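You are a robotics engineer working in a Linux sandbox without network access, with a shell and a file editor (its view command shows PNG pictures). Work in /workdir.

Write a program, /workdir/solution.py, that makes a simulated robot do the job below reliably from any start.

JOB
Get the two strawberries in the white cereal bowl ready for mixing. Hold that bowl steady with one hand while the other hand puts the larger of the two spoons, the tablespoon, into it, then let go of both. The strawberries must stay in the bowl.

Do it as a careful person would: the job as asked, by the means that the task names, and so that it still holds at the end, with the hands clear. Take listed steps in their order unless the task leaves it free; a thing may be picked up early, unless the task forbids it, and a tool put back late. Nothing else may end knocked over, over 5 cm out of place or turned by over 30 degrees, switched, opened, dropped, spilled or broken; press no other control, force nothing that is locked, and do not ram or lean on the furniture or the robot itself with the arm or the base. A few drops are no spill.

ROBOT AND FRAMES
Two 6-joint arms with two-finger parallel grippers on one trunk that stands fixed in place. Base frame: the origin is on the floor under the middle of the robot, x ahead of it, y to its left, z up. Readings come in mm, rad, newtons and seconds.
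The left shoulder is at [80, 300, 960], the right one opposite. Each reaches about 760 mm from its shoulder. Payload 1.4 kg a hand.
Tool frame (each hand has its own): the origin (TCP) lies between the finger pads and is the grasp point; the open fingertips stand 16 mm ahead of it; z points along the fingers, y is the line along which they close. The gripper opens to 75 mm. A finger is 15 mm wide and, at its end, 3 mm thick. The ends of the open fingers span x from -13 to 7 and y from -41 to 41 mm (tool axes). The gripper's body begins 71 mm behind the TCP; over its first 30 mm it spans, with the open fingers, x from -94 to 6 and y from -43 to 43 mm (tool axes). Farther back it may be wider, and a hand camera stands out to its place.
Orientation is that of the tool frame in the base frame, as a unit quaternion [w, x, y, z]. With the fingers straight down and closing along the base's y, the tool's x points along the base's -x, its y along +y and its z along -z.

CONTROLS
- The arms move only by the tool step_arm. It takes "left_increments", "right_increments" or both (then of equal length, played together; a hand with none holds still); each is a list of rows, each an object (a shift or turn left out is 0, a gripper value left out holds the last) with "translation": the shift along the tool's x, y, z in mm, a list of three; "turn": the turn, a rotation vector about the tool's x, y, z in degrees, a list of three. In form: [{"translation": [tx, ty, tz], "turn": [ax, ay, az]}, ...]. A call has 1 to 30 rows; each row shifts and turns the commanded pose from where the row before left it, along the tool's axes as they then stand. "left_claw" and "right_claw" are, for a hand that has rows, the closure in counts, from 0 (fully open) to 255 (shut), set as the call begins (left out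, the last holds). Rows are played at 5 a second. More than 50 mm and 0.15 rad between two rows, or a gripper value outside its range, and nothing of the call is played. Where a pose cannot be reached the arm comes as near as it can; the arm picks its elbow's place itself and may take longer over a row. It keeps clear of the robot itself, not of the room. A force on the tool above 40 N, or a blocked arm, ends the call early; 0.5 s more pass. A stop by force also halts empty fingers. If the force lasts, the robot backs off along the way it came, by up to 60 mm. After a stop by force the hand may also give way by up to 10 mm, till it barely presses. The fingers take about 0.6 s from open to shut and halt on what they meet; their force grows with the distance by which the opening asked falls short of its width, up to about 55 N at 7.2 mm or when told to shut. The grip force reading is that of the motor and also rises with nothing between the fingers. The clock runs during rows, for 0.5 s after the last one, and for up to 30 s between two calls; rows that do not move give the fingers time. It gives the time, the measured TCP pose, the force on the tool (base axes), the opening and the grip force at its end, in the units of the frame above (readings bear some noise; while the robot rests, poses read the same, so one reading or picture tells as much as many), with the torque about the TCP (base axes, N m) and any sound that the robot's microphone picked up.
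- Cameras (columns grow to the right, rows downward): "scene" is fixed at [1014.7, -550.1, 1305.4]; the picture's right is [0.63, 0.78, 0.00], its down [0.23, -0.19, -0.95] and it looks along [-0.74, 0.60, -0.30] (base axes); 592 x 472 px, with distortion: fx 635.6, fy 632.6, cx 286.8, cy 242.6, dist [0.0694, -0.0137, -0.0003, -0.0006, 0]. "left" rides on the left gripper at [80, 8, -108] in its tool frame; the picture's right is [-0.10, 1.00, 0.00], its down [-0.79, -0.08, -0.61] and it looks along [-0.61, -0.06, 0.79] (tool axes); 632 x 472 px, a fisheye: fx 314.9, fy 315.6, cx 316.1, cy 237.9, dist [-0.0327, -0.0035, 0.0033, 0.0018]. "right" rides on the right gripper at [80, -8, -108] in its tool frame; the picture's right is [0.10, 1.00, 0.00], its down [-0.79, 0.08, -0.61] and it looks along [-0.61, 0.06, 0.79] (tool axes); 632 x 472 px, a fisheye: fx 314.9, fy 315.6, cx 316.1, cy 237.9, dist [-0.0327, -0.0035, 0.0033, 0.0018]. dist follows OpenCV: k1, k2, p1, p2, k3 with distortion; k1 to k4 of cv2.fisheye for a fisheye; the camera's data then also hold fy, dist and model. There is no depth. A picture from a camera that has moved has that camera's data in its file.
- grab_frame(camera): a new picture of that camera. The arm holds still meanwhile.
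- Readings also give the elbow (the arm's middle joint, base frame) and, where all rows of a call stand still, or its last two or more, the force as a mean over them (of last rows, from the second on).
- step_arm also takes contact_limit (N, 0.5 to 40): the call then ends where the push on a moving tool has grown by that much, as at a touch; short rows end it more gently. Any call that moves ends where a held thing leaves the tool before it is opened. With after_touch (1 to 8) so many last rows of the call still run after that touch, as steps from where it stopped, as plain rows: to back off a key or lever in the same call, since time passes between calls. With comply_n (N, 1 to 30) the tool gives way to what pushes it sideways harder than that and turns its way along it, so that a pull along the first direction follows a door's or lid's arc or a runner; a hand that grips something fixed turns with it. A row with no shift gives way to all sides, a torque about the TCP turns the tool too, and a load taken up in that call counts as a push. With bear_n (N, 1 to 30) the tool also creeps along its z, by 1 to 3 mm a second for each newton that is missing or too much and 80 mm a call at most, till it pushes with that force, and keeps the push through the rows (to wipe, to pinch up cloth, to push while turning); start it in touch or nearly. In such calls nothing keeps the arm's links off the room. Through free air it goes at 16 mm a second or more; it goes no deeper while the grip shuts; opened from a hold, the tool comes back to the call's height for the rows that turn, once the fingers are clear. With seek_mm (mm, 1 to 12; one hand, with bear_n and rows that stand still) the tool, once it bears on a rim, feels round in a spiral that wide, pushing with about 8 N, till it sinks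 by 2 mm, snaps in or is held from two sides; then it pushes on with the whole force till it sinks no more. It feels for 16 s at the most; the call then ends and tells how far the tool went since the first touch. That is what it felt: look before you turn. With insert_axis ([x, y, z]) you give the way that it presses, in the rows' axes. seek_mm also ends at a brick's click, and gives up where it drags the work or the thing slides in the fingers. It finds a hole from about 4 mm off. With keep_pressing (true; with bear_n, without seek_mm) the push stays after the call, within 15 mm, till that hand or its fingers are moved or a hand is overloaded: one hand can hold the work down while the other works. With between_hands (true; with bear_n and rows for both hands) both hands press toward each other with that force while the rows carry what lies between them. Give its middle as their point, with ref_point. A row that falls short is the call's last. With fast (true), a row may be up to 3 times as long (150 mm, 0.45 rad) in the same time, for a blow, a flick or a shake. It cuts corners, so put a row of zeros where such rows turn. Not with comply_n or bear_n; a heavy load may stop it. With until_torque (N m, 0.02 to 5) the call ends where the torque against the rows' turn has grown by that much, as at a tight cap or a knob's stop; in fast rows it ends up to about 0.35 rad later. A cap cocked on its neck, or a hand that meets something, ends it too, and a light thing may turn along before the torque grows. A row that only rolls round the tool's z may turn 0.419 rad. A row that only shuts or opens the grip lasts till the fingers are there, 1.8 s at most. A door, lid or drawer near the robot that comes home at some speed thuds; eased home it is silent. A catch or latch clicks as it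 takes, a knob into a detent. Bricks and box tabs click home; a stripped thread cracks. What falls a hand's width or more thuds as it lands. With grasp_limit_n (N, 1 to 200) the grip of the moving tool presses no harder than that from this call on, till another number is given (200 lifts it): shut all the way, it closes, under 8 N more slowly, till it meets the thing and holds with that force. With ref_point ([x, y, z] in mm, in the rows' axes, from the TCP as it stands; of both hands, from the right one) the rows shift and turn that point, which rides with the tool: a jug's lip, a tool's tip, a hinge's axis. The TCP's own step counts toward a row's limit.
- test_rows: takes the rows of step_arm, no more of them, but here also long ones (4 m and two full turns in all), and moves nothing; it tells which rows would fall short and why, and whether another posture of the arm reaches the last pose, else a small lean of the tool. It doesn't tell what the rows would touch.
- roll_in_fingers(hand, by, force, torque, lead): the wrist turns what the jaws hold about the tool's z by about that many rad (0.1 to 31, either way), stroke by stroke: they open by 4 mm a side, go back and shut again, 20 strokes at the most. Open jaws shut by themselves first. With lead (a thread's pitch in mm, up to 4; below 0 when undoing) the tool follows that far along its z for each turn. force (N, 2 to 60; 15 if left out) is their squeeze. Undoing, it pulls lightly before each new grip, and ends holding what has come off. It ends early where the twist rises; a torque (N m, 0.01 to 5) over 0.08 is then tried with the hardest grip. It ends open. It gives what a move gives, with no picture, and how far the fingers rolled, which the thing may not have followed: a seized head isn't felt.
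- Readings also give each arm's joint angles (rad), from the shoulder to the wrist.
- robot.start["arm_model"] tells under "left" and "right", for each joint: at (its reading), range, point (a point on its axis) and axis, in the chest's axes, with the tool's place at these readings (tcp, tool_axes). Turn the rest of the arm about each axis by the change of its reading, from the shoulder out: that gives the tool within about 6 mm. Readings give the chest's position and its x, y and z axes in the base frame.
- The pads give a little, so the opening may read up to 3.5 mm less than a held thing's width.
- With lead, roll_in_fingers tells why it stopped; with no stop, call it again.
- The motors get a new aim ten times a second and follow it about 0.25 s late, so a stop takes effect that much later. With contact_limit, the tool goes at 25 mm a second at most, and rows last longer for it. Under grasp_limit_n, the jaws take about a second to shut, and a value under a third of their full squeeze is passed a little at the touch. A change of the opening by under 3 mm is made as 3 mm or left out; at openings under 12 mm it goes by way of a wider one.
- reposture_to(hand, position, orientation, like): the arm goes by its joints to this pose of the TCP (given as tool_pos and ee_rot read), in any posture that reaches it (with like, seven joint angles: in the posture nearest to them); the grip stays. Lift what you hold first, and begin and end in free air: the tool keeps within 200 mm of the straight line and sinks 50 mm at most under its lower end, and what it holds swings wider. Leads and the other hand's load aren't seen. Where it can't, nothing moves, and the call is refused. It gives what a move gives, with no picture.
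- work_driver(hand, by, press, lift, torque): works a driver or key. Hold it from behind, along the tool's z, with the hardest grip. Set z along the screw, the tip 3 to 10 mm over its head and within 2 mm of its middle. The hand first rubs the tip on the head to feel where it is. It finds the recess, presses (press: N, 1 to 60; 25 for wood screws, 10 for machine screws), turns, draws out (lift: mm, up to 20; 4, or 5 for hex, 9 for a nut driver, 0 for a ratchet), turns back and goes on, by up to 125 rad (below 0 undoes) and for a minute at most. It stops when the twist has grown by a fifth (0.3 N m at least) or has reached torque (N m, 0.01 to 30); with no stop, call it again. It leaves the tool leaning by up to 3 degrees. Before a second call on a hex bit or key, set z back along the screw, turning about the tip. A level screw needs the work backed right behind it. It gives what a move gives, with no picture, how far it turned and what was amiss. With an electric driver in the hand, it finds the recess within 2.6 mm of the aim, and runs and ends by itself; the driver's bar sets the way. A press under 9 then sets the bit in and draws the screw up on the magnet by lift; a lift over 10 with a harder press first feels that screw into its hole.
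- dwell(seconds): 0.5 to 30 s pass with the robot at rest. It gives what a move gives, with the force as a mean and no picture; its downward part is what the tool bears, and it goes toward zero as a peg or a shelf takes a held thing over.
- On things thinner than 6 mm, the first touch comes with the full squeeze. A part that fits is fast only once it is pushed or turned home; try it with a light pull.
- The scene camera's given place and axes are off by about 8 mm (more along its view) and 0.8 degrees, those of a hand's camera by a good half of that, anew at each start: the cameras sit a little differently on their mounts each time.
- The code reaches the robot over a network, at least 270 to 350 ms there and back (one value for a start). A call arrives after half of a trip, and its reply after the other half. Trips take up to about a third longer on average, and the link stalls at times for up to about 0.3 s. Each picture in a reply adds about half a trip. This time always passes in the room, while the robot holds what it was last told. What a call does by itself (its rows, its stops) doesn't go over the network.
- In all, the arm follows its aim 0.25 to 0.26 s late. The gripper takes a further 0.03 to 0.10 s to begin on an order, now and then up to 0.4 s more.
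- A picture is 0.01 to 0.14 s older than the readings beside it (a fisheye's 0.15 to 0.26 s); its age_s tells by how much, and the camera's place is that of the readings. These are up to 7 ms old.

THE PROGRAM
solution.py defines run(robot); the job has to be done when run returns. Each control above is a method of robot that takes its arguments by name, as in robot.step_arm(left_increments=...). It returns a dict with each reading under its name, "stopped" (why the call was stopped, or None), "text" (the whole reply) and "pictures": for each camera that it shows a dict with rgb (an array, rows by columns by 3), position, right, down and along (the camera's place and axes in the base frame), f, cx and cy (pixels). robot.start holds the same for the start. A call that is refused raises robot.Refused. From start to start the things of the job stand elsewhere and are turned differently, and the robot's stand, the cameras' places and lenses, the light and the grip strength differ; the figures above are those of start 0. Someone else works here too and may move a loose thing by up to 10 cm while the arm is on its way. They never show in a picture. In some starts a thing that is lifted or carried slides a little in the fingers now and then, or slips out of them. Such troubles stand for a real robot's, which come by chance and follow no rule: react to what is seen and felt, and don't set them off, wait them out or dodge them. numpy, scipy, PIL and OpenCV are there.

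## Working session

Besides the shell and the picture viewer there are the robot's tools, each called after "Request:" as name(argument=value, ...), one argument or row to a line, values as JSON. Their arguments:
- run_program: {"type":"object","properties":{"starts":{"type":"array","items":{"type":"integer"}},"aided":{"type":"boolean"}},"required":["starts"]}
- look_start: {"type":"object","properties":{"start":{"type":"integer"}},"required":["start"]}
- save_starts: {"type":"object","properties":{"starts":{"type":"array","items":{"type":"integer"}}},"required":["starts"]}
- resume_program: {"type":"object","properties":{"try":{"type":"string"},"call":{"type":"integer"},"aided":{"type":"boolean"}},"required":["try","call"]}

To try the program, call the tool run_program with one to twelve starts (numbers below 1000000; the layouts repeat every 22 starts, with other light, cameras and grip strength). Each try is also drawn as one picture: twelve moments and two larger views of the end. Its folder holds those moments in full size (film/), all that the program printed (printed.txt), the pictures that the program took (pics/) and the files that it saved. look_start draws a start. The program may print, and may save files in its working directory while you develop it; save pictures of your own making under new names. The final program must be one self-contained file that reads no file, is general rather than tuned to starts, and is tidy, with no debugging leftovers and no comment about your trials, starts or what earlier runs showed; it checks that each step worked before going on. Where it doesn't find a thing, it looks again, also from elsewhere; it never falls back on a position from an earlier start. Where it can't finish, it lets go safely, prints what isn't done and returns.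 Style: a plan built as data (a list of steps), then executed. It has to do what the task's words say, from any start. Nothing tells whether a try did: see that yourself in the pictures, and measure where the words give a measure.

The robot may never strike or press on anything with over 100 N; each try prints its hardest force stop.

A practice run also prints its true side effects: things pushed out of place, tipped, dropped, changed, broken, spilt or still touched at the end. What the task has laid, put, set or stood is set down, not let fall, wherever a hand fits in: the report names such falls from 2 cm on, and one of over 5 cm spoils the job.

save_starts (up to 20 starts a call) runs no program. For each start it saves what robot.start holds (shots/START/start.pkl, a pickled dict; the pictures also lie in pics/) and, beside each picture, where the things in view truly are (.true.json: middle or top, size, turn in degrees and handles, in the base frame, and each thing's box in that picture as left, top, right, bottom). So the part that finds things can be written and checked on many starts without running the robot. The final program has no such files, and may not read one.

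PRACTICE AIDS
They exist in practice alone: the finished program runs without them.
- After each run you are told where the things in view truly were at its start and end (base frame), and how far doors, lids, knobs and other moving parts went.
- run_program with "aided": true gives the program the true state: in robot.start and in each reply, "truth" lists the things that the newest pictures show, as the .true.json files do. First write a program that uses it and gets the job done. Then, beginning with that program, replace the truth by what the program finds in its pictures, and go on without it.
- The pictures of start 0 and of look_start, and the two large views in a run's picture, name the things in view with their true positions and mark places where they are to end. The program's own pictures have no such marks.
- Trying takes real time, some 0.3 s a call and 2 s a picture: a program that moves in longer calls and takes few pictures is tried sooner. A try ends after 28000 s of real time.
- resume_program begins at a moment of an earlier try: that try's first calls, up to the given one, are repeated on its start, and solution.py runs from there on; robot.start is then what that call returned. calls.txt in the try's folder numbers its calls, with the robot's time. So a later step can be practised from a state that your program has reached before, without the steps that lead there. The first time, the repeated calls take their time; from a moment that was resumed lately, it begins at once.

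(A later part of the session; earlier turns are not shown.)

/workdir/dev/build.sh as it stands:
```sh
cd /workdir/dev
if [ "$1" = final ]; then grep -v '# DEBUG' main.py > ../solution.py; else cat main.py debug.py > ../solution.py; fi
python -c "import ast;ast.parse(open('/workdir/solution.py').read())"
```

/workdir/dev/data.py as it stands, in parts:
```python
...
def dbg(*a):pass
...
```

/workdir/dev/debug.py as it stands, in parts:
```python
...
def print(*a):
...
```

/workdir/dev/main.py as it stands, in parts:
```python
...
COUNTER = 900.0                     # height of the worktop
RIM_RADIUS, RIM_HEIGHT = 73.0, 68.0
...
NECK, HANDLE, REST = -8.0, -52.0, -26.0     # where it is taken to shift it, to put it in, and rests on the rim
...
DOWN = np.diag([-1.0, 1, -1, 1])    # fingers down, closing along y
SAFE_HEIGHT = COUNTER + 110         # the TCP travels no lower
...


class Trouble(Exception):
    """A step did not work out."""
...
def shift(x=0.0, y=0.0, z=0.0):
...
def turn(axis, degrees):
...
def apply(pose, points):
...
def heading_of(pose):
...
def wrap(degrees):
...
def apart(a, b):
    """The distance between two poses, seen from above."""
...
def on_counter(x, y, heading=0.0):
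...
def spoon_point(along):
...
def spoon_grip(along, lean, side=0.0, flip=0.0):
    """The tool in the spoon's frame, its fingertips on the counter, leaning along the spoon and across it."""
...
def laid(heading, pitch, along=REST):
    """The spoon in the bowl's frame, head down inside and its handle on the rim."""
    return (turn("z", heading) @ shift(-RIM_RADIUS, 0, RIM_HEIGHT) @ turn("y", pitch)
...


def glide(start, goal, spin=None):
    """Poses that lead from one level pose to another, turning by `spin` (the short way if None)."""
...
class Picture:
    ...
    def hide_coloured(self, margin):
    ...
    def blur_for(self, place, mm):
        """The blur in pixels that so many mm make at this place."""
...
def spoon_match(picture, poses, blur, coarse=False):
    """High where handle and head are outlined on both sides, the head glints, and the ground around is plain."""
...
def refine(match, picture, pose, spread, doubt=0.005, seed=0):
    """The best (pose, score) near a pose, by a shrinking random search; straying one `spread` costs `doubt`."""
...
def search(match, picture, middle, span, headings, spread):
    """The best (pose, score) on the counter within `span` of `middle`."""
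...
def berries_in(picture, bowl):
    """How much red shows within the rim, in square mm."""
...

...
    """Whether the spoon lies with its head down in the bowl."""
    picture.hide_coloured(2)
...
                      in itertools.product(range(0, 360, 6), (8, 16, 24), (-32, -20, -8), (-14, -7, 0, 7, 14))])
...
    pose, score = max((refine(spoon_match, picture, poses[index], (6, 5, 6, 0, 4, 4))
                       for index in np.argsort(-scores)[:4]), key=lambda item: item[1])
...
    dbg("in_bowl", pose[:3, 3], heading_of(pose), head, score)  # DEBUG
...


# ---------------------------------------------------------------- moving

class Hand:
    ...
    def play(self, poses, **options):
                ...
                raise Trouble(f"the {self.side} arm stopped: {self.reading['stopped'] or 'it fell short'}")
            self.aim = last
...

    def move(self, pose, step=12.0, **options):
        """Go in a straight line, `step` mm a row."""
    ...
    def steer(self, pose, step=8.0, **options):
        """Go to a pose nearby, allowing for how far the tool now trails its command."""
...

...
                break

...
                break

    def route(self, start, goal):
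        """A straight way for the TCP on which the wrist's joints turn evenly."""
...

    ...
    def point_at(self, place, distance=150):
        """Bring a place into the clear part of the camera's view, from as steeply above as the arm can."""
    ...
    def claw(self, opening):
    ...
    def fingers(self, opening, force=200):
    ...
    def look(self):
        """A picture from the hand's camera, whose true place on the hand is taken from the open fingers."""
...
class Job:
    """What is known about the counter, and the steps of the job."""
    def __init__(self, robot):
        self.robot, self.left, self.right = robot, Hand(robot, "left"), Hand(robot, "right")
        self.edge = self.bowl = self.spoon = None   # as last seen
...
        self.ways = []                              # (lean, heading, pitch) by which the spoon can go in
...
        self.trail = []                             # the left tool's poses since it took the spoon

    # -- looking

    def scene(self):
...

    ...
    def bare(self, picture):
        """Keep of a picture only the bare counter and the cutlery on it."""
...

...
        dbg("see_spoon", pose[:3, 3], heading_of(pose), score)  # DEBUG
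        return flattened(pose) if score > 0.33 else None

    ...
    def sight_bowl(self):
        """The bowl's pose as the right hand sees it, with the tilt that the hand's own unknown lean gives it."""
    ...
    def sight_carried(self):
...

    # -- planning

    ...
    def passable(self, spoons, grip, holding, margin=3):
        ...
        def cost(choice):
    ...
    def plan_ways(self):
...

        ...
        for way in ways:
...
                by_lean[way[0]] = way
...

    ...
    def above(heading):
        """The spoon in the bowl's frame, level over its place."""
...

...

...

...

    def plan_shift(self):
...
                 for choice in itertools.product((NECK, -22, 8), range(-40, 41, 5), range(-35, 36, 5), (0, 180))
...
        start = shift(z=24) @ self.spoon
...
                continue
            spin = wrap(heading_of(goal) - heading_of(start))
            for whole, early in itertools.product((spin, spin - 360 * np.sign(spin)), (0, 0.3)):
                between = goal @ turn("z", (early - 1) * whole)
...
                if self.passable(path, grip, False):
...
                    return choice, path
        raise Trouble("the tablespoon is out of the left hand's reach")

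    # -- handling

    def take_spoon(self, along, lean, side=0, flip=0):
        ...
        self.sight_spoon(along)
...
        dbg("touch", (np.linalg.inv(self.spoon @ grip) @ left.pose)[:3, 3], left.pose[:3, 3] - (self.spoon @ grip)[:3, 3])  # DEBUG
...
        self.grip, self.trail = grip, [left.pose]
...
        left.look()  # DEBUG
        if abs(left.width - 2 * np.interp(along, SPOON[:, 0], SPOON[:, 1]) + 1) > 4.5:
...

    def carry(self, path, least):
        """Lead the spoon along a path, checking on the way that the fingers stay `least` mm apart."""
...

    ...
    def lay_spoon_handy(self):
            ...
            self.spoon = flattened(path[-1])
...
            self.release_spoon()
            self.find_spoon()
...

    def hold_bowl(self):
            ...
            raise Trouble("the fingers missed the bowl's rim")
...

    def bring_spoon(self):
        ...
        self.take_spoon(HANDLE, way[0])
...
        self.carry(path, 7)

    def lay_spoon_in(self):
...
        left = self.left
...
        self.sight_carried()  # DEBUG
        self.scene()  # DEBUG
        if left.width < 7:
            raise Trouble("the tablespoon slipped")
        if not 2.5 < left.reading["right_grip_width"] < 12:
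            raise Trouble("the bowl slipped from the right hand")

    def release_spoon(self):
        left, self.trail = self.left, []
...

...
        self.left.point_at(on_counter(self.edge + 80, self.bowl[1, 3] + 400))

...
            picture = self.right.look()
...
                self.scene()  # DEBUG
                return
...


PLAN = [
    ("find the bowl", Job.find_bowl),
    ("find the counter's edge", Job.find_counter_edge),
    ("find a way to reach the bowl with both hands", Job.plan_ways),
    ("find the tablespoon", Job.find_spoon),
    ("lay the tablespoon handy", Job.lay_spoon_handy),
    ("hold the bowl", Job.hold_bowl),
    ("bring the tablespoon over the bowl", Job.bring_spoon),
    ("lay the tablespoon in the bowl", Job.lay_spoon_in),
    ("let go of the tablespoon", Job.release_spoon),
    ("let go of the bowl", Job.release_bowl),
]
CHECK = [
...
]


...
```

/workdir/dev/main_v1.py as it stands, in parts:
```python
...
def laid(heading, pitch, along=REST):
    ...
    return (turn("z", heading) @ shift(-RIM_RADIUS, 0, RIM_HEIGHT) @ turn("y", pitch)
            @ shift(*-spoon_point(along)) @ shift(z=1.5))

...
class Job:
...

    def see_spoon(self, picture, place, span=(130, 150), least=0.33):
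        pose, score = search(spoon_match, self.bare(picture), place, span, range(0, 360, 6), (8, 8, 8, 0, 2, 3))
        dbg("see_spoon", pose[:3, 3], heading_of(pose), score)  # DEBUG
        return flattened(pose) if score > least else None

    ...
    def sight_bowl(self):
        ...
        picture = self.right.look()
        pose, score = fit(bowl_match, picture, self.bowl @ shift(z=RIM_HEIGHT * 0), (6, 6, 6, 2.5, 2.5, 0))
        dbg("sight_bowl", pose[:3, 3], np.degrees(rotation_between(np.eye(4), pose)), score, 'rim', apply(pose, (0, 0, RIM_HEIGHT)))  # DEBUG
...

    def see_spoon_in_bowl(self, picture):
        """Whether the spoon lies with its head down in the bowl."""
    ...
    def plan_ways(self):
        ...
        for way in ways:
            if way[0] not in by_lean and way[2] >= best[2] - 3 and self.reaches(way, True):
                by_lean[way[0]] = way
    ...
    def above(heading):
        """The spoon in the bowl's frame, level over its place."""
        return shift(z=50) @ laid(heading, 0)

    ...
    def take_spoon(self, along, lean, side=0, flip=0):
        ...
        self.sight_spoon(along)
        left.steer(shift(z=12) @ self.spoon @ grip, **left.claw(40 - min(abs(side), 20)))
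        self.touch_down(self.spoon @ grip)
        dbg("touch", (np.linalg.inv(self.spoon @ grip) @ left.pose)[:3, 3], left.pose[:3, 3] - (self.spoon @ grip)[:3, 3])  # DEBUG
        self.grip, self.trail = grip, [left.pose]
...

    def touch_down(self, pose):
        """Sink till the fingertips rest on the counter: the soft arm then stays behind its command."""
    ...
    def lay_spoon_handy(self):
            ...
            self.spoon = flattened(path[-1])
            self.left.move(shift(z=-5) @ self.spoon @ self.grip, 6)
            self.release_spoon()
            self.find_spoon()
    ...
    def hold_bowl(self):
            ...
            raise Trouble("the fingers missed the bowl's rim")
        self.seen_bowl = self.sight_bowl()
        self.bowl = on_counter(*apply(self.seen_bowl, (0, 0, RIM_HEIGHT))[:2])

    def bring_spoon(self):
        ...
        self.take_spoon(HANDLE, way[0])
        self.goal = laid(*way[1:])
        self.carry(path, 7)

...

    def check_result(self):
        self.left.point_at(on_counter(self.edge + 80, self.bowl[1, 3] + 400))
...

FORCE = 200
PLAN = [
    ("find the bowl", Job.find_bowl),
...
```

```bash
cd /workdir/dev && cp main.py main_v1.py && python - <<'E'
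s=open('main.py').read()
def rep(a,b,n=1):
    global s
    assert s.count(a)==n,(s.count(a),a)
    s=s.replace(a,b)
rep("@ shift(*-spoon_point(along)) @ shift(z=1.5))","@ shift(*-spoon_point(along)) @ shift(z=5))")
rep("return shift(z=50) @ laid(heading, 0)","return shift(z=45) @ laid(heading, 0)")
rep('''            self.aim = last

''','''            self.aim = last
            dbg("     lag", self.pose[:3, 3] - last[:3, 3])  # DEBUG

''')
rep('''    def route(self, start, goal):''','''    def feel_down(self, steps):
        """Sink in small steps till the tool rests on something: the soft arm then stays behind its command."""
        for _ in range(steps):
            height = self.pose[2, 3]
            self.move(shift(z=-5) @ self.aim, 5)
            if height - self.pose[2, 3] < 2:
                break

    def ease_up(self):
        """Raise the command till the tool just begins to follow it."""
        height = self.pose[2, 3]
        for step in (7, 3, 3, 3, 3, 3):
            self.move(shift(z=step) @ self.aim, 7)
            if self.pose[2, 3] - height > 1.2:
                break

    def route(self, start, goal):''')
rep('''        left.steer(shift(z=12) @ self.spoon @ grip, **left.claw(40 - min(abs(side), 20)))
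        self.touch_down(self.spoon @ grip)
''','''        left.steer(shift(z=14) @ self.spoon @ grip, **left.claw(28))
        left.steer(shift(z=-3) @ self.spoon @ grip, 6)
        left.feel_down(3)
''')
rep('''        self.grip, self.trail = grip, [left.pose]
        left.fingers(0, FORCE)
''','''        left.ease_up()
        self.grip, self.trail = grip, [left.pose]
        left.fingers(0)
''')
a=s.index("    def touch_down(");b=s.index("    def carry(")
s=s[:a]+s[b:]
rep("FORCE = 200\n","")
rep("self.bowl @ shift(z=RIM_HEIGHT * 0)","self.bowl")
rep('''            if way[0] not in by_lean and way[2] >= best[2] - 3 and self.reaches(way, True):''','''            if way[0] not in by_lean and way[2] >= best[2] - 6 and self.reaches(way, True):''')
a=s.index("    def plan_shift(");b=s.index("    # -- handling")
s=s[:a]+'''    def resting_places(self):
        """Poses near the counter's edge that are handier than the spoon's present one, each with its cost."""
        def turned(spoon):
            return abs(wrap(heading_of(spoon) + 10))

        for heading in range(-180, 180, 10):
            behind = 50 + 75 * abs(np.cos(np.radians(heading))) ** 2
            place = on_counter(self.edge + behind, max(self.bowl[1, 3] + 330, 220), heading)
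            nearer = apart(self.spoon, shift(*self.left.base)) - apart(place, shift(*self.left.base))
            if abs(heading) <= 50 and self.way_for(place, 10):
                yield place, 0.5 * turned(place)
            elif turned(self.spoon) - turned(place) + nearer > 25:
                yield place, 0.5 * turned(place) + 100

    def plan_shift(self):
        """A grip on the neck and a path that leave the spoon handier, at best with its handle to the edge."""
        grips = {choice: 0.4 * abs(choice[0] - NECK) + 0.5 * abs(choice[1]) + 3 * abs(choice[2]) + 0.3 * choice[2] ** 2
                 for choice in itertools.product((NECK, -22, 8), range(-40, 41, 5), range(-35, 36, 5), (0, 180))
                 if self.passable([self.spoon, shift(z=50) @ self.spoon], spoon_grip(*choice), False, 12)}
        options = itertools.product(grips, self.resting_places())
        start = shift(z=24) @ self.spoon
        for choice, (place, _) in sorted(options, key=lambda option: grips[option[0]] + option[1][1]):
            grip, goal = spoon_grip(*choice), shift(z=24) @ place
            if not self.passable([place, shift(z=50) @ place], grip, False, 10):
                continue
            spin = wrap(heading_of(goal) - heading_of(start))
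            for whole, early in itertools.product((spin, spin - 360 * np.sign(spin)), (0, 0.3)):
                between = goal @ turn("z", (early - 1) * whole)
                path = (glide(self.spoon, start) + glide(start, between, early * whole)
                        + glide(between, goal, (1 - early) * whole))
                if self.passable(path, grip, False):
                    dbg("shift", choice, round(heading_of(goal)), whole, early)  # DEBUG
                    return choice, path
        raise Trouble("the tablespoon is out of the left hand's reach")

'''+s[b:]
rep('''            self.left.move(shift(z=-5) @ self.spoon @ self.grip, 6)
''','''            self.left.move(shift(z=4) @ self.spoon @ self.grip, 6)
            self.left.feel_down(4)
''')
a=s.index("    def lay_spoon_in(");b=s.index("    def release_spoon(")
s=s[:a]+'''    def lay_spoon_in(self):
        """Tip the spoon into the bowl under the eye of the holding hand, and lower it till it rests."""
        left = self.left
        for height in (22, 9):
            left.move(shift(z=height) @ self.goal @ np.linalg.inv(self.sight_carried()) @ left.aim, 7)
        left.feel_down(6)
        self.sight_carried()  # DEBUG
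        self.scene()  # DEBUG
        if left.width < 7:
            raise Trouble("the tablespoon slipped")
        if not 2.5 < left.reading["right_grip_width"] < 12:
            raise Trouble("the bowl slipped from the right hand")

'''+s[b:]
rep('''        self.seen_bowl = self.sight_bowl()
        self.bowl = on_counter(*apply(self.seen_bowl, (0, 0, RIM_HEIGHT))[:2])
''','''        self.rim = apply(self.sight_bowl(), (0, 0, RIM_HEIGHT))
        self.bowl = on_counter(*self.rim[:2])
''')
rep("        self.goal = laid(*way[1:])\n","        self.goal = shift(*self.rim) @ shift(z=-RIM_HEIGHT) @ laid(*way[1:])\n")
a=s.index("        self.edge = self.bowl = self.spoon = None");b=s.index("    # -- looking")
s=s[:a]+'''        self.edge = self.bowl = self.spoon = None   # as last seen
        self.hold = self.rim = None                 # the right tool in the bowl's frame; the held rim's middle
        self.ways = []                              # (lean, heading, pitch) by which the spoon can go in
        self.grip = self.goal = None                # the left tool in the spoon's frame; where the spoon is to lie
        self.trail = []                             # the left tool's poses since it took the spoon

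'''+s[b:]
rep('''    def see_spoon(self, picture, place, span=(130, 150), least=0.33):
        pose, score = search(spoon_match, self.bare(picture), place, span, range(0, 360, 6), (8, 8, 8, 0, 2, 3))''','''    def see_spoon(self, picture, place):
        pose, score = search(spoon_match, self.bare(picture), place, (130, 150), range(0, 360, 6), (8, 8, 8, 0, 2, 3))''')
rep("if score > least else None","if score > 0.33 else None")
a=s.index("    def check_result(")
s=s[:a]+'''    def clear_view(self):
        self.left.point_at(on_counter(self.edge + 80, self.bowl[1, 3] + 400))

    def check_bowl(self):
        """Look into the bowl, from more than one side if need be, for the spoon and the strawberries."""
        missing = {"the tablespoon", "the strawberries"}
        for x, y in ((0, 0), (-40, -60), (20, 50), (-70, 20)):
            self.right.point_at(shift(x, y, 40) @ self.bowl)
            picture = self.right.look()
            bowl, score = search(bowl_match, picture, self.bowl, (120, 120), [0], (9, 9, 8, 0, 0, 0))
            dbg("check", bowl[:3, 3], score, berries_in(picture, bowl))  # DEBUG
            if score > 0.3 and berries_in(picture, bowl) > 60:
                missing.discard("the strawberries")
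            if score > 0.3 and spoon_lies_in(picture, bowl):
                missing.discard("the tablespoon")
            if not missing:
                self.scene()  # DEBUG
                return
        raise Trouble(f"it does not show {' and '.join(sorted(missing))}")


PLAN = [
    ("find the bowl", Job.find_bowl),
    ("find the counter's edge", Job.find_counter_edge),
    ("find a way to reach the bowl with both hands", Job.plan_ways),
    ("find the tablespoon", Job.find_spoon),
    ("lay the tablespoon handy", Job.lay_spoon_handy),
    ("hold the bowl", Job.hold_bowl),
    ("bring the tablespoon over the bowl", Job.bring_spoon),
    ("lay the tablespoon in the bowl", Job.lay_spoon_in),
    ("let go of the tablespoon", Job.release_spoon),
    ("let go of the bowl", Job.release_bowl),
]
CHECK = [
    ("move the left hand aside", Job.clear_view),
    ("confirm what is in the bowl", Job.check_bowl),
]


def execute(job, steps):
    """Take the steps in their order, letting go if one fails; return the names of those not done."""
    for done, (name, step) in enumerate(steps):
        try:
            step(job)
        except (Trouble, job.robot.Refused) as trouble:
            print(f"Could not {name}: {trouble}.")
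            job.let_go_safely()
            return [name for name, _ in steps[done:]]
    return []


def run(robot):
    job = Job(robot)
    for _ in range(ATTEMPTS):
        job.goal = None
        undone = execute(job, PLAN)
        if job.goal is not None:        # the spoon was on its way, so it may be in the bowl
            unconfirmed = execute(job, CHECK)
            if not unconfirmed:
                print("Done: the tablespoon is in the bowl with the strawberries.")
                return
            undone += unconfirmed
    print("Not done:", "; ".join(undone))
'''
rep("SAFE_HEIGHT = COUNTER + 110         # the TCP travels no lower\n","SAFE_HEIGHT = COUNTER + 110         # the TCP travels no lower\nATTEMPTS = 6\n")
a=s.index("    def see_spoon_in_bowl(");b=s.index("    # -- planning")
s=s[:a]+s[b:]
rep('''# ---------------------------------------------------------------- moving
''','''def spoon_lies_in(picture, bowl):
    """Whether the spoon lies with its head down in the bowl."""
    picture.hide_coloured(2)
    poses = np.array([bowl @ laid(heading, pitch, along) @ turn("z", skew) for heading, pitch, along, skew
                      in itertools.product(range(0, 360, 6), (8, 16, 24), (-32, -20, -8), (-14, -7, 0, 7, 14))])
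    scores = spoon_match(picture, poses, picture.blur_for(bowl[:3, 3], 3), True)
    pose, score = max((refine(spoon_match, picture, poses[index], (6, 5, 6, 0, 4, 4))
                       for index in np.argsort(-scores)[:4]), key=lambda item: item[1])
    head = apply(np.linalg.inv(bowl) @ pose, spoon_point(60))
    dbg("in_bowl", pose[:3, 3], heading_of(pose), head, score)  # DEBUG
    return score > 0.23 and np.hypot(*head[:2]) < 55 and head[2] < RIM_HEIGHT


# ---------------------------------------------------------------- moving
''')
open('main.py','w').write(s)
E
python t_plan.py && bash build.sh
```

```text
0 [600.0, -100.0] [513.0, 151.0] -126.0 (-135, 20, 0) [(60, -52, 20)] [((-8.0, 10, 10, 0), -40, 86, 0.3)] (60, -52, 20) 0.4
1 [500.0, -150.0] [532.0, 95.0] -137.0 (-135, 0, 0) [(51, -57, 20)] [((8, 0, 10, 0), -30, 107, 0.3)] (51, -57, 20) 0.3
2 [500.0, -100.0] [468.0, 227.0] -129.0 (-135, 0, 0) [(45, -62, 20)] [((8, 0, 0, 0), -50, 79, 0)] (45, -62, 20) 0.3
3 [500.0, -50.0] [472.0, 190.0] -65.0 (-135, 0, 0) [(42, -62, 20)] [] (42, -62, 20) 0.0
4 [500.0, -100.0] [518.0, 73.0] 39.0 (-135, 0, 0) [(45, -62, 20)] [((-8.0, 40, 0, 0), -10, -49, 0)] (45, -62, 20) 0.3
5 [500.0, -50.0] [494.0, 200.0] -16.0 (-135, 0, 0) [(42, -62, 20)] [] (42, -62, 20) 0.0
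6 [450.0, -150.0] [510.0, 81.0] -89.0 (-135, 0, 0) [(45, -62, 20)] [] (45, -62, 20) 0.0
7 [500.0, -100.0] [473.0, 105.0] -136.0 (-135, 0, 0) [(45, -62, 20)] [((-8.0, 5, 5, 0), -10, 126, 0.3)] (45, -62, 20) 0.3
8 [450.0, -150.0] [385.0, 180.0] -82.0 (-135, 0, 0) [(45, -62, 20)] [] (45, -62, 20) 0.0
9 [500.0, -150.0] [431.0, 180.0] 170.0 (-135, 0, 0) [(51, -62, 20)] [((-8.0, -5, 0, 180), 50, -120, 0)] (51, -62, 20) 0.3
10 [500.0, -150.0] [459.0, 51.0] -10.0 (-135, 0, 0) [(51, -62, 20)] [] (51, -62, 20) 0.1
11 [450.0, -150.0] [379.0, 148.0] 78.0 (-135, 0, 0) [(45, -62, 20)] [((-8.0, 0, 0, 0), -10, -88, 0)] (45, -62, 20) 0.3
12 [550.0, -100.0] [470.0, 188.0] 18.0 (-135, 5, 0) [(54, -62, 20)] [] (54, -62, 20) 0.1
13 [500.0, -50.0] [482.0, 137.0] 54.0 (-135, 0, 0) [(42, -62, 20)] [] (30, -52, 14) 0.0
14 [500.0, -150.0] [488.0, 67.0] 172.0 (-135, 0, 0) [(51, -62, 20)] [((-8.0, -20, 0, 180), -90, 98, 0)] (45, -62, 14) 0.3
15 [500.0, -50.0] [420.0, 220.0] 174.0 (-135, 0, 0) [(42, -62, 20)] [((-8.0, 0, 0, 180), -70, 116, 0)] (42, -62, 20) 0.4
16 [500.0, -100.0] [422.0, 202.0] -62.0 (-135, 0, 0) [(45, -62, 20)] [] (45, -62, 20) 0.0
17 [500.0, -150.0] [433.0, 124.0] -88.0 (-135, 0, 0) [(51, -57, 20)] [] (45, -62, 14) 0.1
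18 [500.0, -100.0] [456.0, 232.0] -152.0 (-135, 0, 0) [(45, -62, 20)] [((-8.0, -5, 0, 180), 50, -158, 0)] (45, -62, 20) 0.3
19 [600.0, -200.0] [550.0, 121.0] 101.0 (-135, 15, 0) [(72, -52, 20)] [((-8.0, -20, 0, 0), 90, -11, 0), ((-8.0, 15, -5, 0), 40, -50, 0.3)] (72, -52, 20) 0.7
20 [550.0, -50.0] [481.0, 121.0] -30.0 (-140, 5, 0) [(48, -57, 20)] [] (48, -57, 20) 0.0
21 [500.0, -100.0] [418.0, 117.0] -48.0 (-135, 0, 0) [(45, -62, 20)] [] (45, -62, 20) 0.0
```

Request:
run_program(
  starts=[88,89,90,92,95,97,99,102,107],
  aided=true,
)

```text
start 88: the program ran to its end; ended at 282 s after 146 calls; force stops 0; side effects: none; picture: runs/009_start88/film.png
truly, at the start (base frame, mm): tablespoon middle [513.0, 151.0, 910.0], turned -126.0 degrees; dessert bowl middle [600.0, -100.0, 934.0], turned -90.0 degrees; left island cupboard door middle [529.0, 179.0, 511.0], turned to 0.0 degrees (shut 0.0, open 108.0); right island cupboard door middle [529.0, -179.0, 511.0], turned to 0.0 degrees (shut 0.0, open 108.0); top utensil unit drawer middle [728.0, -582.0, 780.0], slid to 0.0 (shut 0.0, open 475.0); top cutlery unit drawer middle [728.0, 582.0, 780.0], slid to 0.0 (shut 0.0, open 475.0)
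truly, at the end (base frame, mm): tablespoon middle [585.0, -56.0, 957.0], turned -63.0 degrees; dessert bowl middle [606.0, -104.0, 934.0], turned -101.0 degrees; strawberry middle [599.0, -126.0, 921.0], turned -91.0 degrees; strawberry middle [623.0, -98.0, 920.0], turned -95.0 degrees; strawberry slice middle [872.0, -36.0, 964.0], turned -121.0 degrees; strawberry slice middle [866.0, 7.0, 958.0], turned 0.0 degrees; strawberry slice middle [876.0, -16.0, 956.0], turned 68.0 degrees; strawberry slice middle [896.0, -30.0, 958.0], turned 11.0 degrees; strawberry slice middle [877.0, 23.0, 956.0], turned 157.0 degrees; strawberry slice middle [891.0, 4.0, 954.0], turned -1.0 degrees; strawberry slice middle [904.0, 9.0, 959.0], turned -82.0 degrees; strawberry slice middle [916.0, -28.0, 955.0], turned -32.0 degrees; cutting board middle [900.0, 0.0, 909.0], turned -90.0 degrees; glass bowl middle [907.0, 4.0, 943.0], turned -90.0 degrees; strawberry slice middle [922.0, -5.0, 960.0], turned 126.0 degrees; strawberry slice middle [907.0, 32.0, 956.0], turned 110.0 degrees
truly, parts that move: left island cupboard door turns from 0 (shut) to 108 (open) degrees: 0 at the start, 0 to 0 on the way, 0 at the end; right island cupboard door turns from 0 (shut) to 108 (open) degrees: 0 at the start, 0 to 0 on the way, 0 at the end; top utensil unit drawer slides from 0 (shut) to 475 (open) mm: 0 at the start, 0 to 0 on the way, 0 at the end; top cutlery unit drawer slides from 0 (shut) to 475 (open) mm: 0 at the start, 0 to 0 on the way, 0 at the end
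Could not bring the tablespoon over the bowl: the tablespoon is no longer where it lay.
Could not bring the tablespoon over the bowl: the tablespoon is no longer where it lay.
Could not bring the tablespoon over the bowl: the tablespoon is no longer where it lay.
Done: the tablespoon is in the bowl with the strawberries.

start 89: the program ran to its end; ended at 305 s after 139 calls; force stops 0; side effects: none; picture: runs/009_start89/film.png
truly, at the start (base frame, mm): tablespoon middle [532.0, 95.0, 910.0], turned -137.0 degrees; dessert bowl middle [500.0, -150.0, 934.0], turned -90.0 degrees; strawberry middle [482.0, -157.0, 921.0], turned -62.0 degrees; right island cupboard door middle [429.0, -229.0, 511.0], turned to 0.0 degrees (shut 0.0, open 108.0); left island cupboard door middle [429.0, 129.0, 511.0], turned to 0.0 degrees (shut 0.0, open 108.0)
truly, at the end (base frame, mm): tablespoon middle [447.0, 241.0, 911.0], turned -39.0 degrees; dessert bowl middle [500.0, -150.0, 934.0], turned -90.0 degrees; strawberry middle [482.0, -157.0, 921.0], turned -62.0 degrees; strawberry middle [516.0, -136.0, 921.0], turned -79.0 degrees; strawberry top middle [828.0, 240.0, 907.0], turned -90.0 degrees; strawberry middle [840.0, 395.0, 914.0], turned -74.0 degrees; strawberry clamshell middle [845.0, 371.0, 918.0], turned -81.0 degrees; strawberry middle [854.0, 350.0, 915.0], turned -106.0 degrees; strawberry slice middle [772.0, -86.0, 964.0], turned -121.0 degrees; strawberry top middle [841.0, 215.0, 907.0], turned -84.0 degrees; strawberry top middle [853.0, 250.0, 906.0], turned -34.0 degrees; strawberry top middle [863.0, 280.0, 911.0], turned -90.0 degrees; strawberry slice middle [766.0, -43.0, 958.0], turned 0.0 degrees; clamshell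 lid middle [865.0, 246.0, 913.0], turned to 180.0 degrees (shut 0.0, open 180.0); strawberry top middle [871.0, 229.0, 911.0], turned -111.0 degrees; strawberry slice middle [777.0, -27.0, 956.0], turned 157.0 degrees
truly, parts that move: right island cupboard door turns from 0 (shut) to 108 (open) degrees: 0 at the start, 0 to 0 on the way, 0 at the end; left island cupboard door turns from 0 (shut) to 108 (open) degrees: 0 at the start, 0 to 0 on the way, 0 at the end; clamshell lid turns from 0 (shut) to 180 (open) degrees: 180 at the start, 180 to 180 on the way, 180 at the end
Could not lay the tablespoon handy: the tablespoon is no longer where it lay.
Could not lay the tablespoon handy: the tablespoon is not to be seen.
Could not find the tablespoon: the tablespoon is not to be seen.
Could not find the tablespoon: the tablespoon is not to be seen.
Could not find the tablespoon: the tablespoon is not to be seen.
Could not find the tablespoon: the tablespoon is not to be seen.
Not done: find the tablespoon; lay the tablespoon handy; hold the bowl; bring the tablespoon over the bowl; lay the tablespoon in the bowl; let go of the tablespoon; let go of the bowl

start 90: the program ran to its end; ended at 317 s after 156 calls; force stops 0; side effects: none; picture: runs/009_start90/film.png
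truly, at the start (base frame, mm): tablespoon middle [468.0, 227.0, 910.0], turned -129.0 degrees; dessert bowl middle [500.0, -100.0, 934.0], turned -90.0 degrees; strawberry middle [482.0, -107.0, 921.0], turned -62.0 degrees; right island cupboard door middle [429.0, -179.0, 511.0], turned to 0.0 degrees (shut 0.0, open 108.0); left island cupboard door middle [429.0, 179.0, 511.0], turned to 0.0 degrees (shut 0.0, open 108.0)
truly, at the end (base frame, mm): tablespoon middle [475.0, -44.0, 958.0], turned -64.0 degrees; dessert bowl middle [500.0, -100.0, 934.0], turned -91.0 degrees; strawberry middle [480.0, -107.0, 921.0], turned -68.0 degrees; strawberry middle [517.0, -90.0, 920.0], turned -73.0 degrees; strawberry top middle [828.0, 290.0, 907.0], turned -90.0 degrees; strawberry top middle [841.0, 265.0, 907.0], turned -84.0 degrees; strawberry top middle [853.0, 300.0, 906.0], turned -34.0 degrees; strawberry clamshell middle [845.0, 421.0, 918.0], turned -81.0 degrees; strawberry middle [854.0, 400.0, 915.0], turned -106.0 degrees; strawberry top middle [863.0, 330.0, 911.0], turned -90.0 degrees; clamshell lid middle [865.0, 296.0, 913.0], turned to 180.0 degrees (shut 0.0, open 180.0); strawberry slice middle [777.0, 23.0, 956.0], turned 157.0 degrees; strawberry top middle [871.0, 279.0, 911.0], turned -111.0 degrees; strawberry slice middle [804.0, 9.0, 959.0], turned -82.0 degrees; glass bowl middle [807.0, 4.0, 943.0], turned -90.0 degrees; cutting board middle [800.0, 0.0, 909.0], turned -90.0 degrees
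truly, parts that move: right island cupboard door turns from 0 (shut) to 108 (open) degrees: 0 at the start, 0 to 0 on the way, 0 at the end; left island cupboard door turns from 0 (shut) to 108 (open) degrees: 0 at the start, 0 to 0 on the way, 0 at the end; clamshell lid turns from 0 (shut) to 180 (open) degrees: 180 at the start, 180 to 180 on the way, 180 at the end; top cutlery unit drawer slides from 0 (shut) to 475 (open) mm: 0 at the start, 0 to 0 on the way, 0 at the end
Could not lay the tablespoon handy: the tablespoon is no longer where it lay.
Could not move the left hand aside: the left arm stopped: it fell short.
Could not find the tablespoon: the tablespoon is not to be seen.
Could not find the tablespoon: the tablespoon is not to be seen.
Could not find the tablespoon: the tablespoon is not to be seen.
Could not find the tablespoon: the tablespoon is not to be seen.
Not done: find the tablespoon; lay the tablespoon handy; hold the bowl; bring the tablespoon over the bowl; lay the tablespoon in the bowl; let go of the tablespoon; let go of the bowl

start 92: the program ran to its end; ended at 334 s after 162 calls; force stops 0; side effects: none; picture: runs/009_start92/film.png
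truly, at the start (base frame, mm): tablespoon middle [518.0, 73.0, 910.0], turned 39.0 degrees; dessert bowl middle [500.0, -100.0, 934.0], turned -90.0 degrees; strawberry middle [482.0, -107.0, 921.0], turned -62.0 degrees; strawberry middle [516.0, -86.0, 921.0], turned -79.0 degrees; right island cupboard door middle [429.0, -179.0, 511.0], turned to 0.0 degrees (shut 0.0, open 108.0); left island cupboard door middle [429.0, 179.0, 511.0], turned to 0.0 degrees (shut 0.0, open 108.0)
truly, at the end (base frame, mm): tablespoon middle [485.0, -61.0, 954.0], turned -60.0 degrees; dessert bowl middle [504.0, -100.0, 934.0], turned -94.0 degrees; strawberry middle [487.0, -113.0, 921.0], turned -81.0 degrees; strawberry middle [519.0, -86.0, 921.0], turned -82.0 degrees; strawberry slice middle [772.0, -36.0, 964.0], turned -121.0 degrees; strawberry top middle [828.0, 290.0, 907.0], turned -90.0 degrees; strawberry top middle [841.0, 265.0, 907.0], turned -84.0 degrees; strawberry top middle [853.0, 300.0, 906.0], turned -34.0 degrees; strawberry middle [840.0, 445.0, 914.0], turned -74.0 degrees; strawberry clamshell middle [845.0, 421.0, 918.0], turned -81.0 degrees; strawberry middle [854.0, 400.0, 915.0], turned -106.0 degrees; strawberry slice middle [804.0, 9.0, 959.0], turned -82.0 degrees; strawberry top middle [863.0, 330.0, 911.0], turned -90.0 degrees; clamshell lid middle [865.0, 296.0, 913.0], turned to 180.0 degrees (shut 0.0, open 180.0); strawberry top middle [871.0, 279.0, 911.0], turned -111.0 degrees; glass bowl middle [807.0, 4.0, 943.0], turned -90.0 degrees
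truly, parts that move: right island cupboard door turns from 0 (shut) to 108 (open) degrees: 0 at the start, 0 to 0 on the way, 0 at the end; left island cupboard door turns from 0 (shut) to 108 (open) degrees: 0 at the start, 0 to 0 on the way, 0 at the end; clamshell lid turns from 0 (shut) to 180 (open) degrees: 180 at the start, 180 to 180 on the way, 180 at the end; top cutlery unit drawer slides from 0 (shut) to 475 (open) mm: 0 at the start, 0 to 0 on the way, 0 at the end
Could not move the left hand aside: the left arm stopped: it fell short.
Could not find the tablespoon: the tablespoon is not to be seen.
Could not find the tablespoon: the tablespoon is not to be seen.
Could not find the tablespoon: the tablespoon is not to be seen.
Could not find the tablespoon: the tablespoon is not to be seen.
Could not find the tablespoon: the tablespoon is not to be seen.
Not done: find the tablespoon; lay the tablespoon handy; hold the bowl; bring the tablespoon over the bowl; lay the tablespoon in the bowl; let go of the tablespoon; let go of the bowl

start 95: the program ran to its end; ended at 140 s after 78 calls; force stops 0; side effects: none; picture: runs/009_start95/film.png
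truly, at the start (base frame, mm): tablespoon middle [473.0, 105.0, 910.0], turned -136.0 degrees; dessert bowl middle [500.0, -100.0, 934.0], turned -90.0 degrees; strawberry middle [482.0, -107.0, 921.0], turned -62.0 degrees; right island cupboard door middle [429.0, -179.0, 511.0], turned to 0.0 degrees (shut 0.0, open 108.0); left island cupboard door middle [429.0, 179.0, 511.0], turned to 0.0 degrees (shut 0.0, open 108.0)
truly, at the end (base frame, mm): tablespoon middle [482.0, -59.0, 954.0], turned -62.0 degrees; dessert bowl middle [500.0, -100.0, 934.0], turned -90.0 degrees; strawberry middle [480.0, -106.0, 921.0], turned -66.0 degrees; strawberry middle [516.0, -86.0, 921.0], turned -78.0 degrees; strawberry slice middle [772.0, -36.0, 964.0], turned -121.0 degrees; strawberry slice middle [804.0, 9.0, 959.0], turned -82.0 degrees; glass bowl middle [807.0, 4.0, 943.0], turned -90.0 degrees; cutting board middle [800.0, 0.0, 909.0], turned -90.0 degrees; strawberry slice middle [807.0, 32.0, 956.0], turned 110.0 degrees; strawberry slice middle [822.0, -5.0, 960.0], turned 126.0 degrees; strawberry slice middle [835.0, 2.0, 970.0], turned -155.0 degrees; strawberry slice middle [837.0, 19.0, 955.0], turned 4.0 degrees; teaspoon middle [715.0, -400.0, 907.0], turned -15.0 degrees; strawberry slice middle [844.0, 16.0, 960.0], turned 86.0 degrees
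truly, parts that move: right island cupboard door turns from 0 (shut) to 108 (open) degrees: 0 at the start, 0 to 0 on the way, 0 at the end; left island cupboard door turns from 0 (shut) to 108 (open) degrees: 0 at the start, 0 to 0 on the way, 0 at the end; clamshell lid turns from 0 (shut) to 180 (open) degrees: 180 at the start, 180 to 180 on the way, 180 at the end; top cutlery unit drawer slides from 0 (shut) to 475 (open) mm: 0 at the start, 0 to 0 on the way, 0 at the end
Done: the tablespoon is in the bowl with the strawberries.

start 97: the program ran to its end; ended at 140 s after 76 calls; force stops 0; side effects: none; picture: runs/009_start97/film.png
truly, at the start (base frame, mm): tablespoon middle [431.0, 180.0, 910.0], turned 170.0 degrees; dessert bowl middle [500.0, -150.0, 934.0], turned -90.0 degrees; strawberry middle [482.0, -157.0, 921.0], turned -62.0 degrees; top cutlery unit drawer middle [628.0, 532.0, 780.0], slid to 0.0 (shut 0.0, open 475.0); right island cupboard door middle [429.0, -229.0, 511.0], turned to 0.0 degrees (shut 0.0, open 108.0); second cutlery unit drawer middle [628.0, 532.0, 637.0], slid to 0.0 (shut 0.0, open 475.0)
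truly, at the end (base frame, mm): tablespoon middle [476.0, -111.0, 954.0], turned -59.0 degrees; dessert bowl middle [499.0, -150.0, 934.0], turned -89.0 degrees; strawberry middle [479.0, -151.0, 921.0], turned -55.0 degrees; strawberry middle [513.0, -136.0, 921.0], turned -79.0 degrees; strawberry slice middle [772.0, -86.0, 964.0], turned -121.0 degrees; strawberry slice middle [766.0, -43.0, 958.0], turned 0.0 degrees; strawberry slice middle [776.0, -66.0, 956.0], turned 68.0 degrees; strawberry slice middle [777.0, -27.0, 956.0], turned 157.0 degrees; strawberry slice middle [804.0, -41.0, 959.0], turned -82.0 degrees; strawberry slice middle [790.0, -12.0, 950.0], turned -47.0 degrees; glass bowl middle [807.0, -46.0, 943.0], turned -90.0 degrees; cutting board middle [800.0, -50.0, 909.0], turned -90.0 degrees; strawberry slice middle [807.0, -18.0, 956.0], turned 110.0 degrees; strawberry slice middle [815.0, -9.0, 951.0], turned -86.0 degrees; strawberry slice middle [835.0, -48.0, 970.0], turned -155.0 degrees; strawberry slice middle [844.0, -34.0, 960.0], turned 86.0 degrees
truly, parts that move: top cutlery unit drawer slides from 0 (shut) to 475 (open) mm: 0 at the start, 0 to 0 on the way, 0 at the end; right island cupboard door turns from 0 (shut) to 108 (open) degrees: 0 at the start, 0 to 0 on the way, 0 at the end; second cutlery unit drawer slides from 0 (shut) to 475 (open) mm: 0 at the start, 0 to 0 on the way, 0 at the end; clamshell lid turns from 0 (shut) to 180 (open) degrees: 180 at the start, 180 to 180 on the way, 180 at the end; left island cupboard door turns from 0 (shut) to 108 (open) degrees: 0 at the start, 0 to 0 on the way, 0 at the end
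Done: the tablespoon is in the bowl with the strawberries.

start 99: the program ran to its end; ended at 128 s after 72 calls; force stops 0; side effects: none; picture: runs/009_start99/film.png
truly, at the start (base frame, mm): tablespoon middle [379.0, 148.0, 910.0], turned 78.0 degrees; dessert bowl middle [450.0, -150.0, 934.0], turned -90.0 degrees; strawberry middle [432.0, -157.0, 921.0], turned -62.0 degrees; strawberry middle [466.0, -136.0, 921.0], turned -79.0 degrees
truly, at the end (base frame, mm): tablespoon middle [429.0, -112.0, 954.0], turned -59.0 degrees; dessert bowl middle [450.0, -151.0, 934.0], turned -91.0 degrees; strawberry middle [429.0, -158.0, 921.0], turned -68.0 degrees; strawberry middle [467.0, -139.0, 920.0], turned -86.0 degrees; strawberry slice middle [722.0, -86.0, 964.0], turned -121.0 degrees; strawberry slice middle [716.0, -43.0, 958.0], turned 0.0 degrees; strawberry slice middle [727.0, -27.0, 956.0], turned 157.0 degrees; strawberry slice middle [754.0, -41.0, 959.0], turned -82.0 degrees; glass bowl middle [757.0, -46.0, 943.0], turned -90.0 degrees; cutting board middle [750.0, -50.0, 909.0], turned -90.0 degrees; strawberry slice middle [757.0, -18.0, 956.0], turned 110.0 degrees; strawberry slice middle [772.0, -55.0, 960.0], turned 126.0 degrees; strawberry slice middle [785.0, -48.0, 970.0], turned -155.0 degrees; strawberry slice middle [787.0, -31.0, 955.0], turned 4.0 degrees; strawberry slice middle [794.0, -34.0, 960.0], turned 86.0 degrees; teaspoon middle [665.0, -450.0, 907.0], turned -15.0 degrees
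truly, parts that move: clamshell lid turns from 0 (shut) to 180 (open) degrees: 180 at the start, 180 to 180 on the way, 180 at the end; left island cupboard door turns from 0 (shut) to 108 (open) degrees: 0 at the start, 0 to 0 on the way, 0 at the end; top cutlery unit drawer slides from 0 (shut) to 475 (open) mm: 0 at the start, 0 to 0 on the way, 0 at the end
Done: the tablespoon is in the bowl with the strawberries.

start 102: the program ran to its end; ended at 138 s after 75 calls; force stops 0; side effects: none; picture: runs/009_start102/film.png
truly, at the start (base frame, mm): tablespoon middle [488.0, 67.0, 910.0], turned 172.0 degrees; dessert bowl middle [500.0, -150.0, 934.0], turned -90.0 degrees; strawberry middle [482.0, -157.0, 921.0], turned -62.0 degrees; strawberry middle [516.0, -136.0, 921.0], turned -79.0 degrees; right island cupboard door middle [429.0, -229.0, 511.0], turned to 0.0 degrees (shut 0.0, open 108.0); left island cupboard door middle [429.0, 129.0, 511.0], turned to 0.0 degrees (shut 0.0, open 108.0)
truly, at the end (base frame, mm): tablespoon middle [487.0, -115.0, 954.0], turned -60.0 degrees; dessert bowl middle [505.0, -153.0, 934.0], turned -97.0 degrees; strawberry middle [491.0, -172.0, 921.0], turned -71.0 degrees; strawberry middle [520.0, -140.0, 921.0], turned -87.0 degrees; strawberry slice middle [772.0, -86.0, 964.0], turned -121.0 degrees; strawberry slice middle [777.0, -27.0, 956.0], turned 157.0 degrees; strawberry slice middle [804.0, -41.0, 959.0], turned -82.0 degrees; glass bowl middle [807.0, -46.0, 943.0], turned -90.0 degrees; cutting board middle [800.0, -50.0, 909.0], turned -90.0 degrees; strawberry slice middle [822.0, -55.0, 960.0], turned 126.0 degrees; strawberry slice middle [807.0, -18.0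, 956.0], turned 110.0 degrees; strawberry slice middle [835.0, -48.0, 970.0], turned -155.0 degrees; strawberry slice middle [837.0, -31.0, 955.0], turned 4.0 degrees; teaspoon middle [715.0, -450.0, 907.0], turned -15.0 degrees; strawberry slice middle [844.0, -34.0, 960.0], turned 86.0 degrees
truly, parts that move: right island cupboard door turns from 0 (shut) to 108 (open) degrees: 0 at the start, 0 to 0 on the way, 0 at the end; left island cupboard door turns from 0 (shut) to 108 (open) degrees: 0 at the start, 0 to 0 on the way, 0 at the end; clamshell lid turns from 0 (shut) to 180 (open) degrees: 180 at the start, 180 to 180 on the way, 180 at the end
Could not let go of the tablespoon: the left arm stopped: it fell short.
Done: the tablespoon is in the bowl with the strawberries.

start 107: the program ran to its end; ended at 339 s after 170 calls; force stops 0; side effects: none; picture: runs/009_start107/film.png
truly, at the start (base frame, mm): tablespoon middle [550.0, 121.0, 910.0], turned 101.0 degrees; dessert bowl middle [600.0, -200.0, 934.0], turned -90.0 degrees; strawberry middle [582.0, -207.0, 921.0], turned -62.0 degrees; top cutlery unit drawer middle [728.0, 482.0, 780.0], slid to 0.0 (shut 0.0, open 475.0); right island cupboard door middle [529.0, -279.0, 511.0], turned to 0.0 degrees (shut 0.0, open 108.0)
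truly, at the end (base frame, mm): tablespoon middle [584.0, -169.0, 954.0], turned -56.0 degrees; dessert bowl middle [614.0, -202.0, 934.0], turned -110.0 degrees; strawberry middle [592.0, -213.0, 921.0], turned -132.0 degrees; strawberry middle [633.0, -195.0, 921.0], turned -103.0 degrees; strawberry slice middle [872.0, -136.0, 964.0], turned -121.0 degrees; strawberry slice middle [904.0, -91.0, 959.0], turned -82.0 degrees; glass bowl middle [907.0, -96.0, 943.0], turned -90.0 degrees; cutting board middle [900.0, -100.0, 909.0], turned -90.0 degrees; strawberry slice middle [907.0, -68.0, 956.0], turned 110.0 degrees; strawberry slice middle [935.0, -98.0, 970.0], turned -155.0 degrees; teaspoon middle [815.0, -500.0, 907.0], turned -15.0 degrees
truly, parts that move: top cutlery unit drawer slides from 0 (shut) to 475 (open) mm: 0 at the start, 0 to 0 on the way, 0 at the end; right island cupboard door turns from 0 (shut) to 108 (open) degrees: 0 at the start, 0 to 0 on the way, 0 at the end; clamshell lid turns from 0 (shut) to 180 (open) degrees: 180 at the start, 180 to 180 on the way, 180 at the end; left island cupboard door turns from 0 (shut) to 108 (open) degrees: 0 at the start, 0 to 0 on the way, 0 at the end
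Could not bring the tablespoon over the bowl: the tablespoon is no longer where it lay.
Could not bring the tablespoon over the bowl: the tablespoon is no longer where it lay.
Could not bring the tablespoon over the bowl: the fingers missed the tablespoon's edges.
Done: the tablespoon is in the bowl with the strawberries.
```

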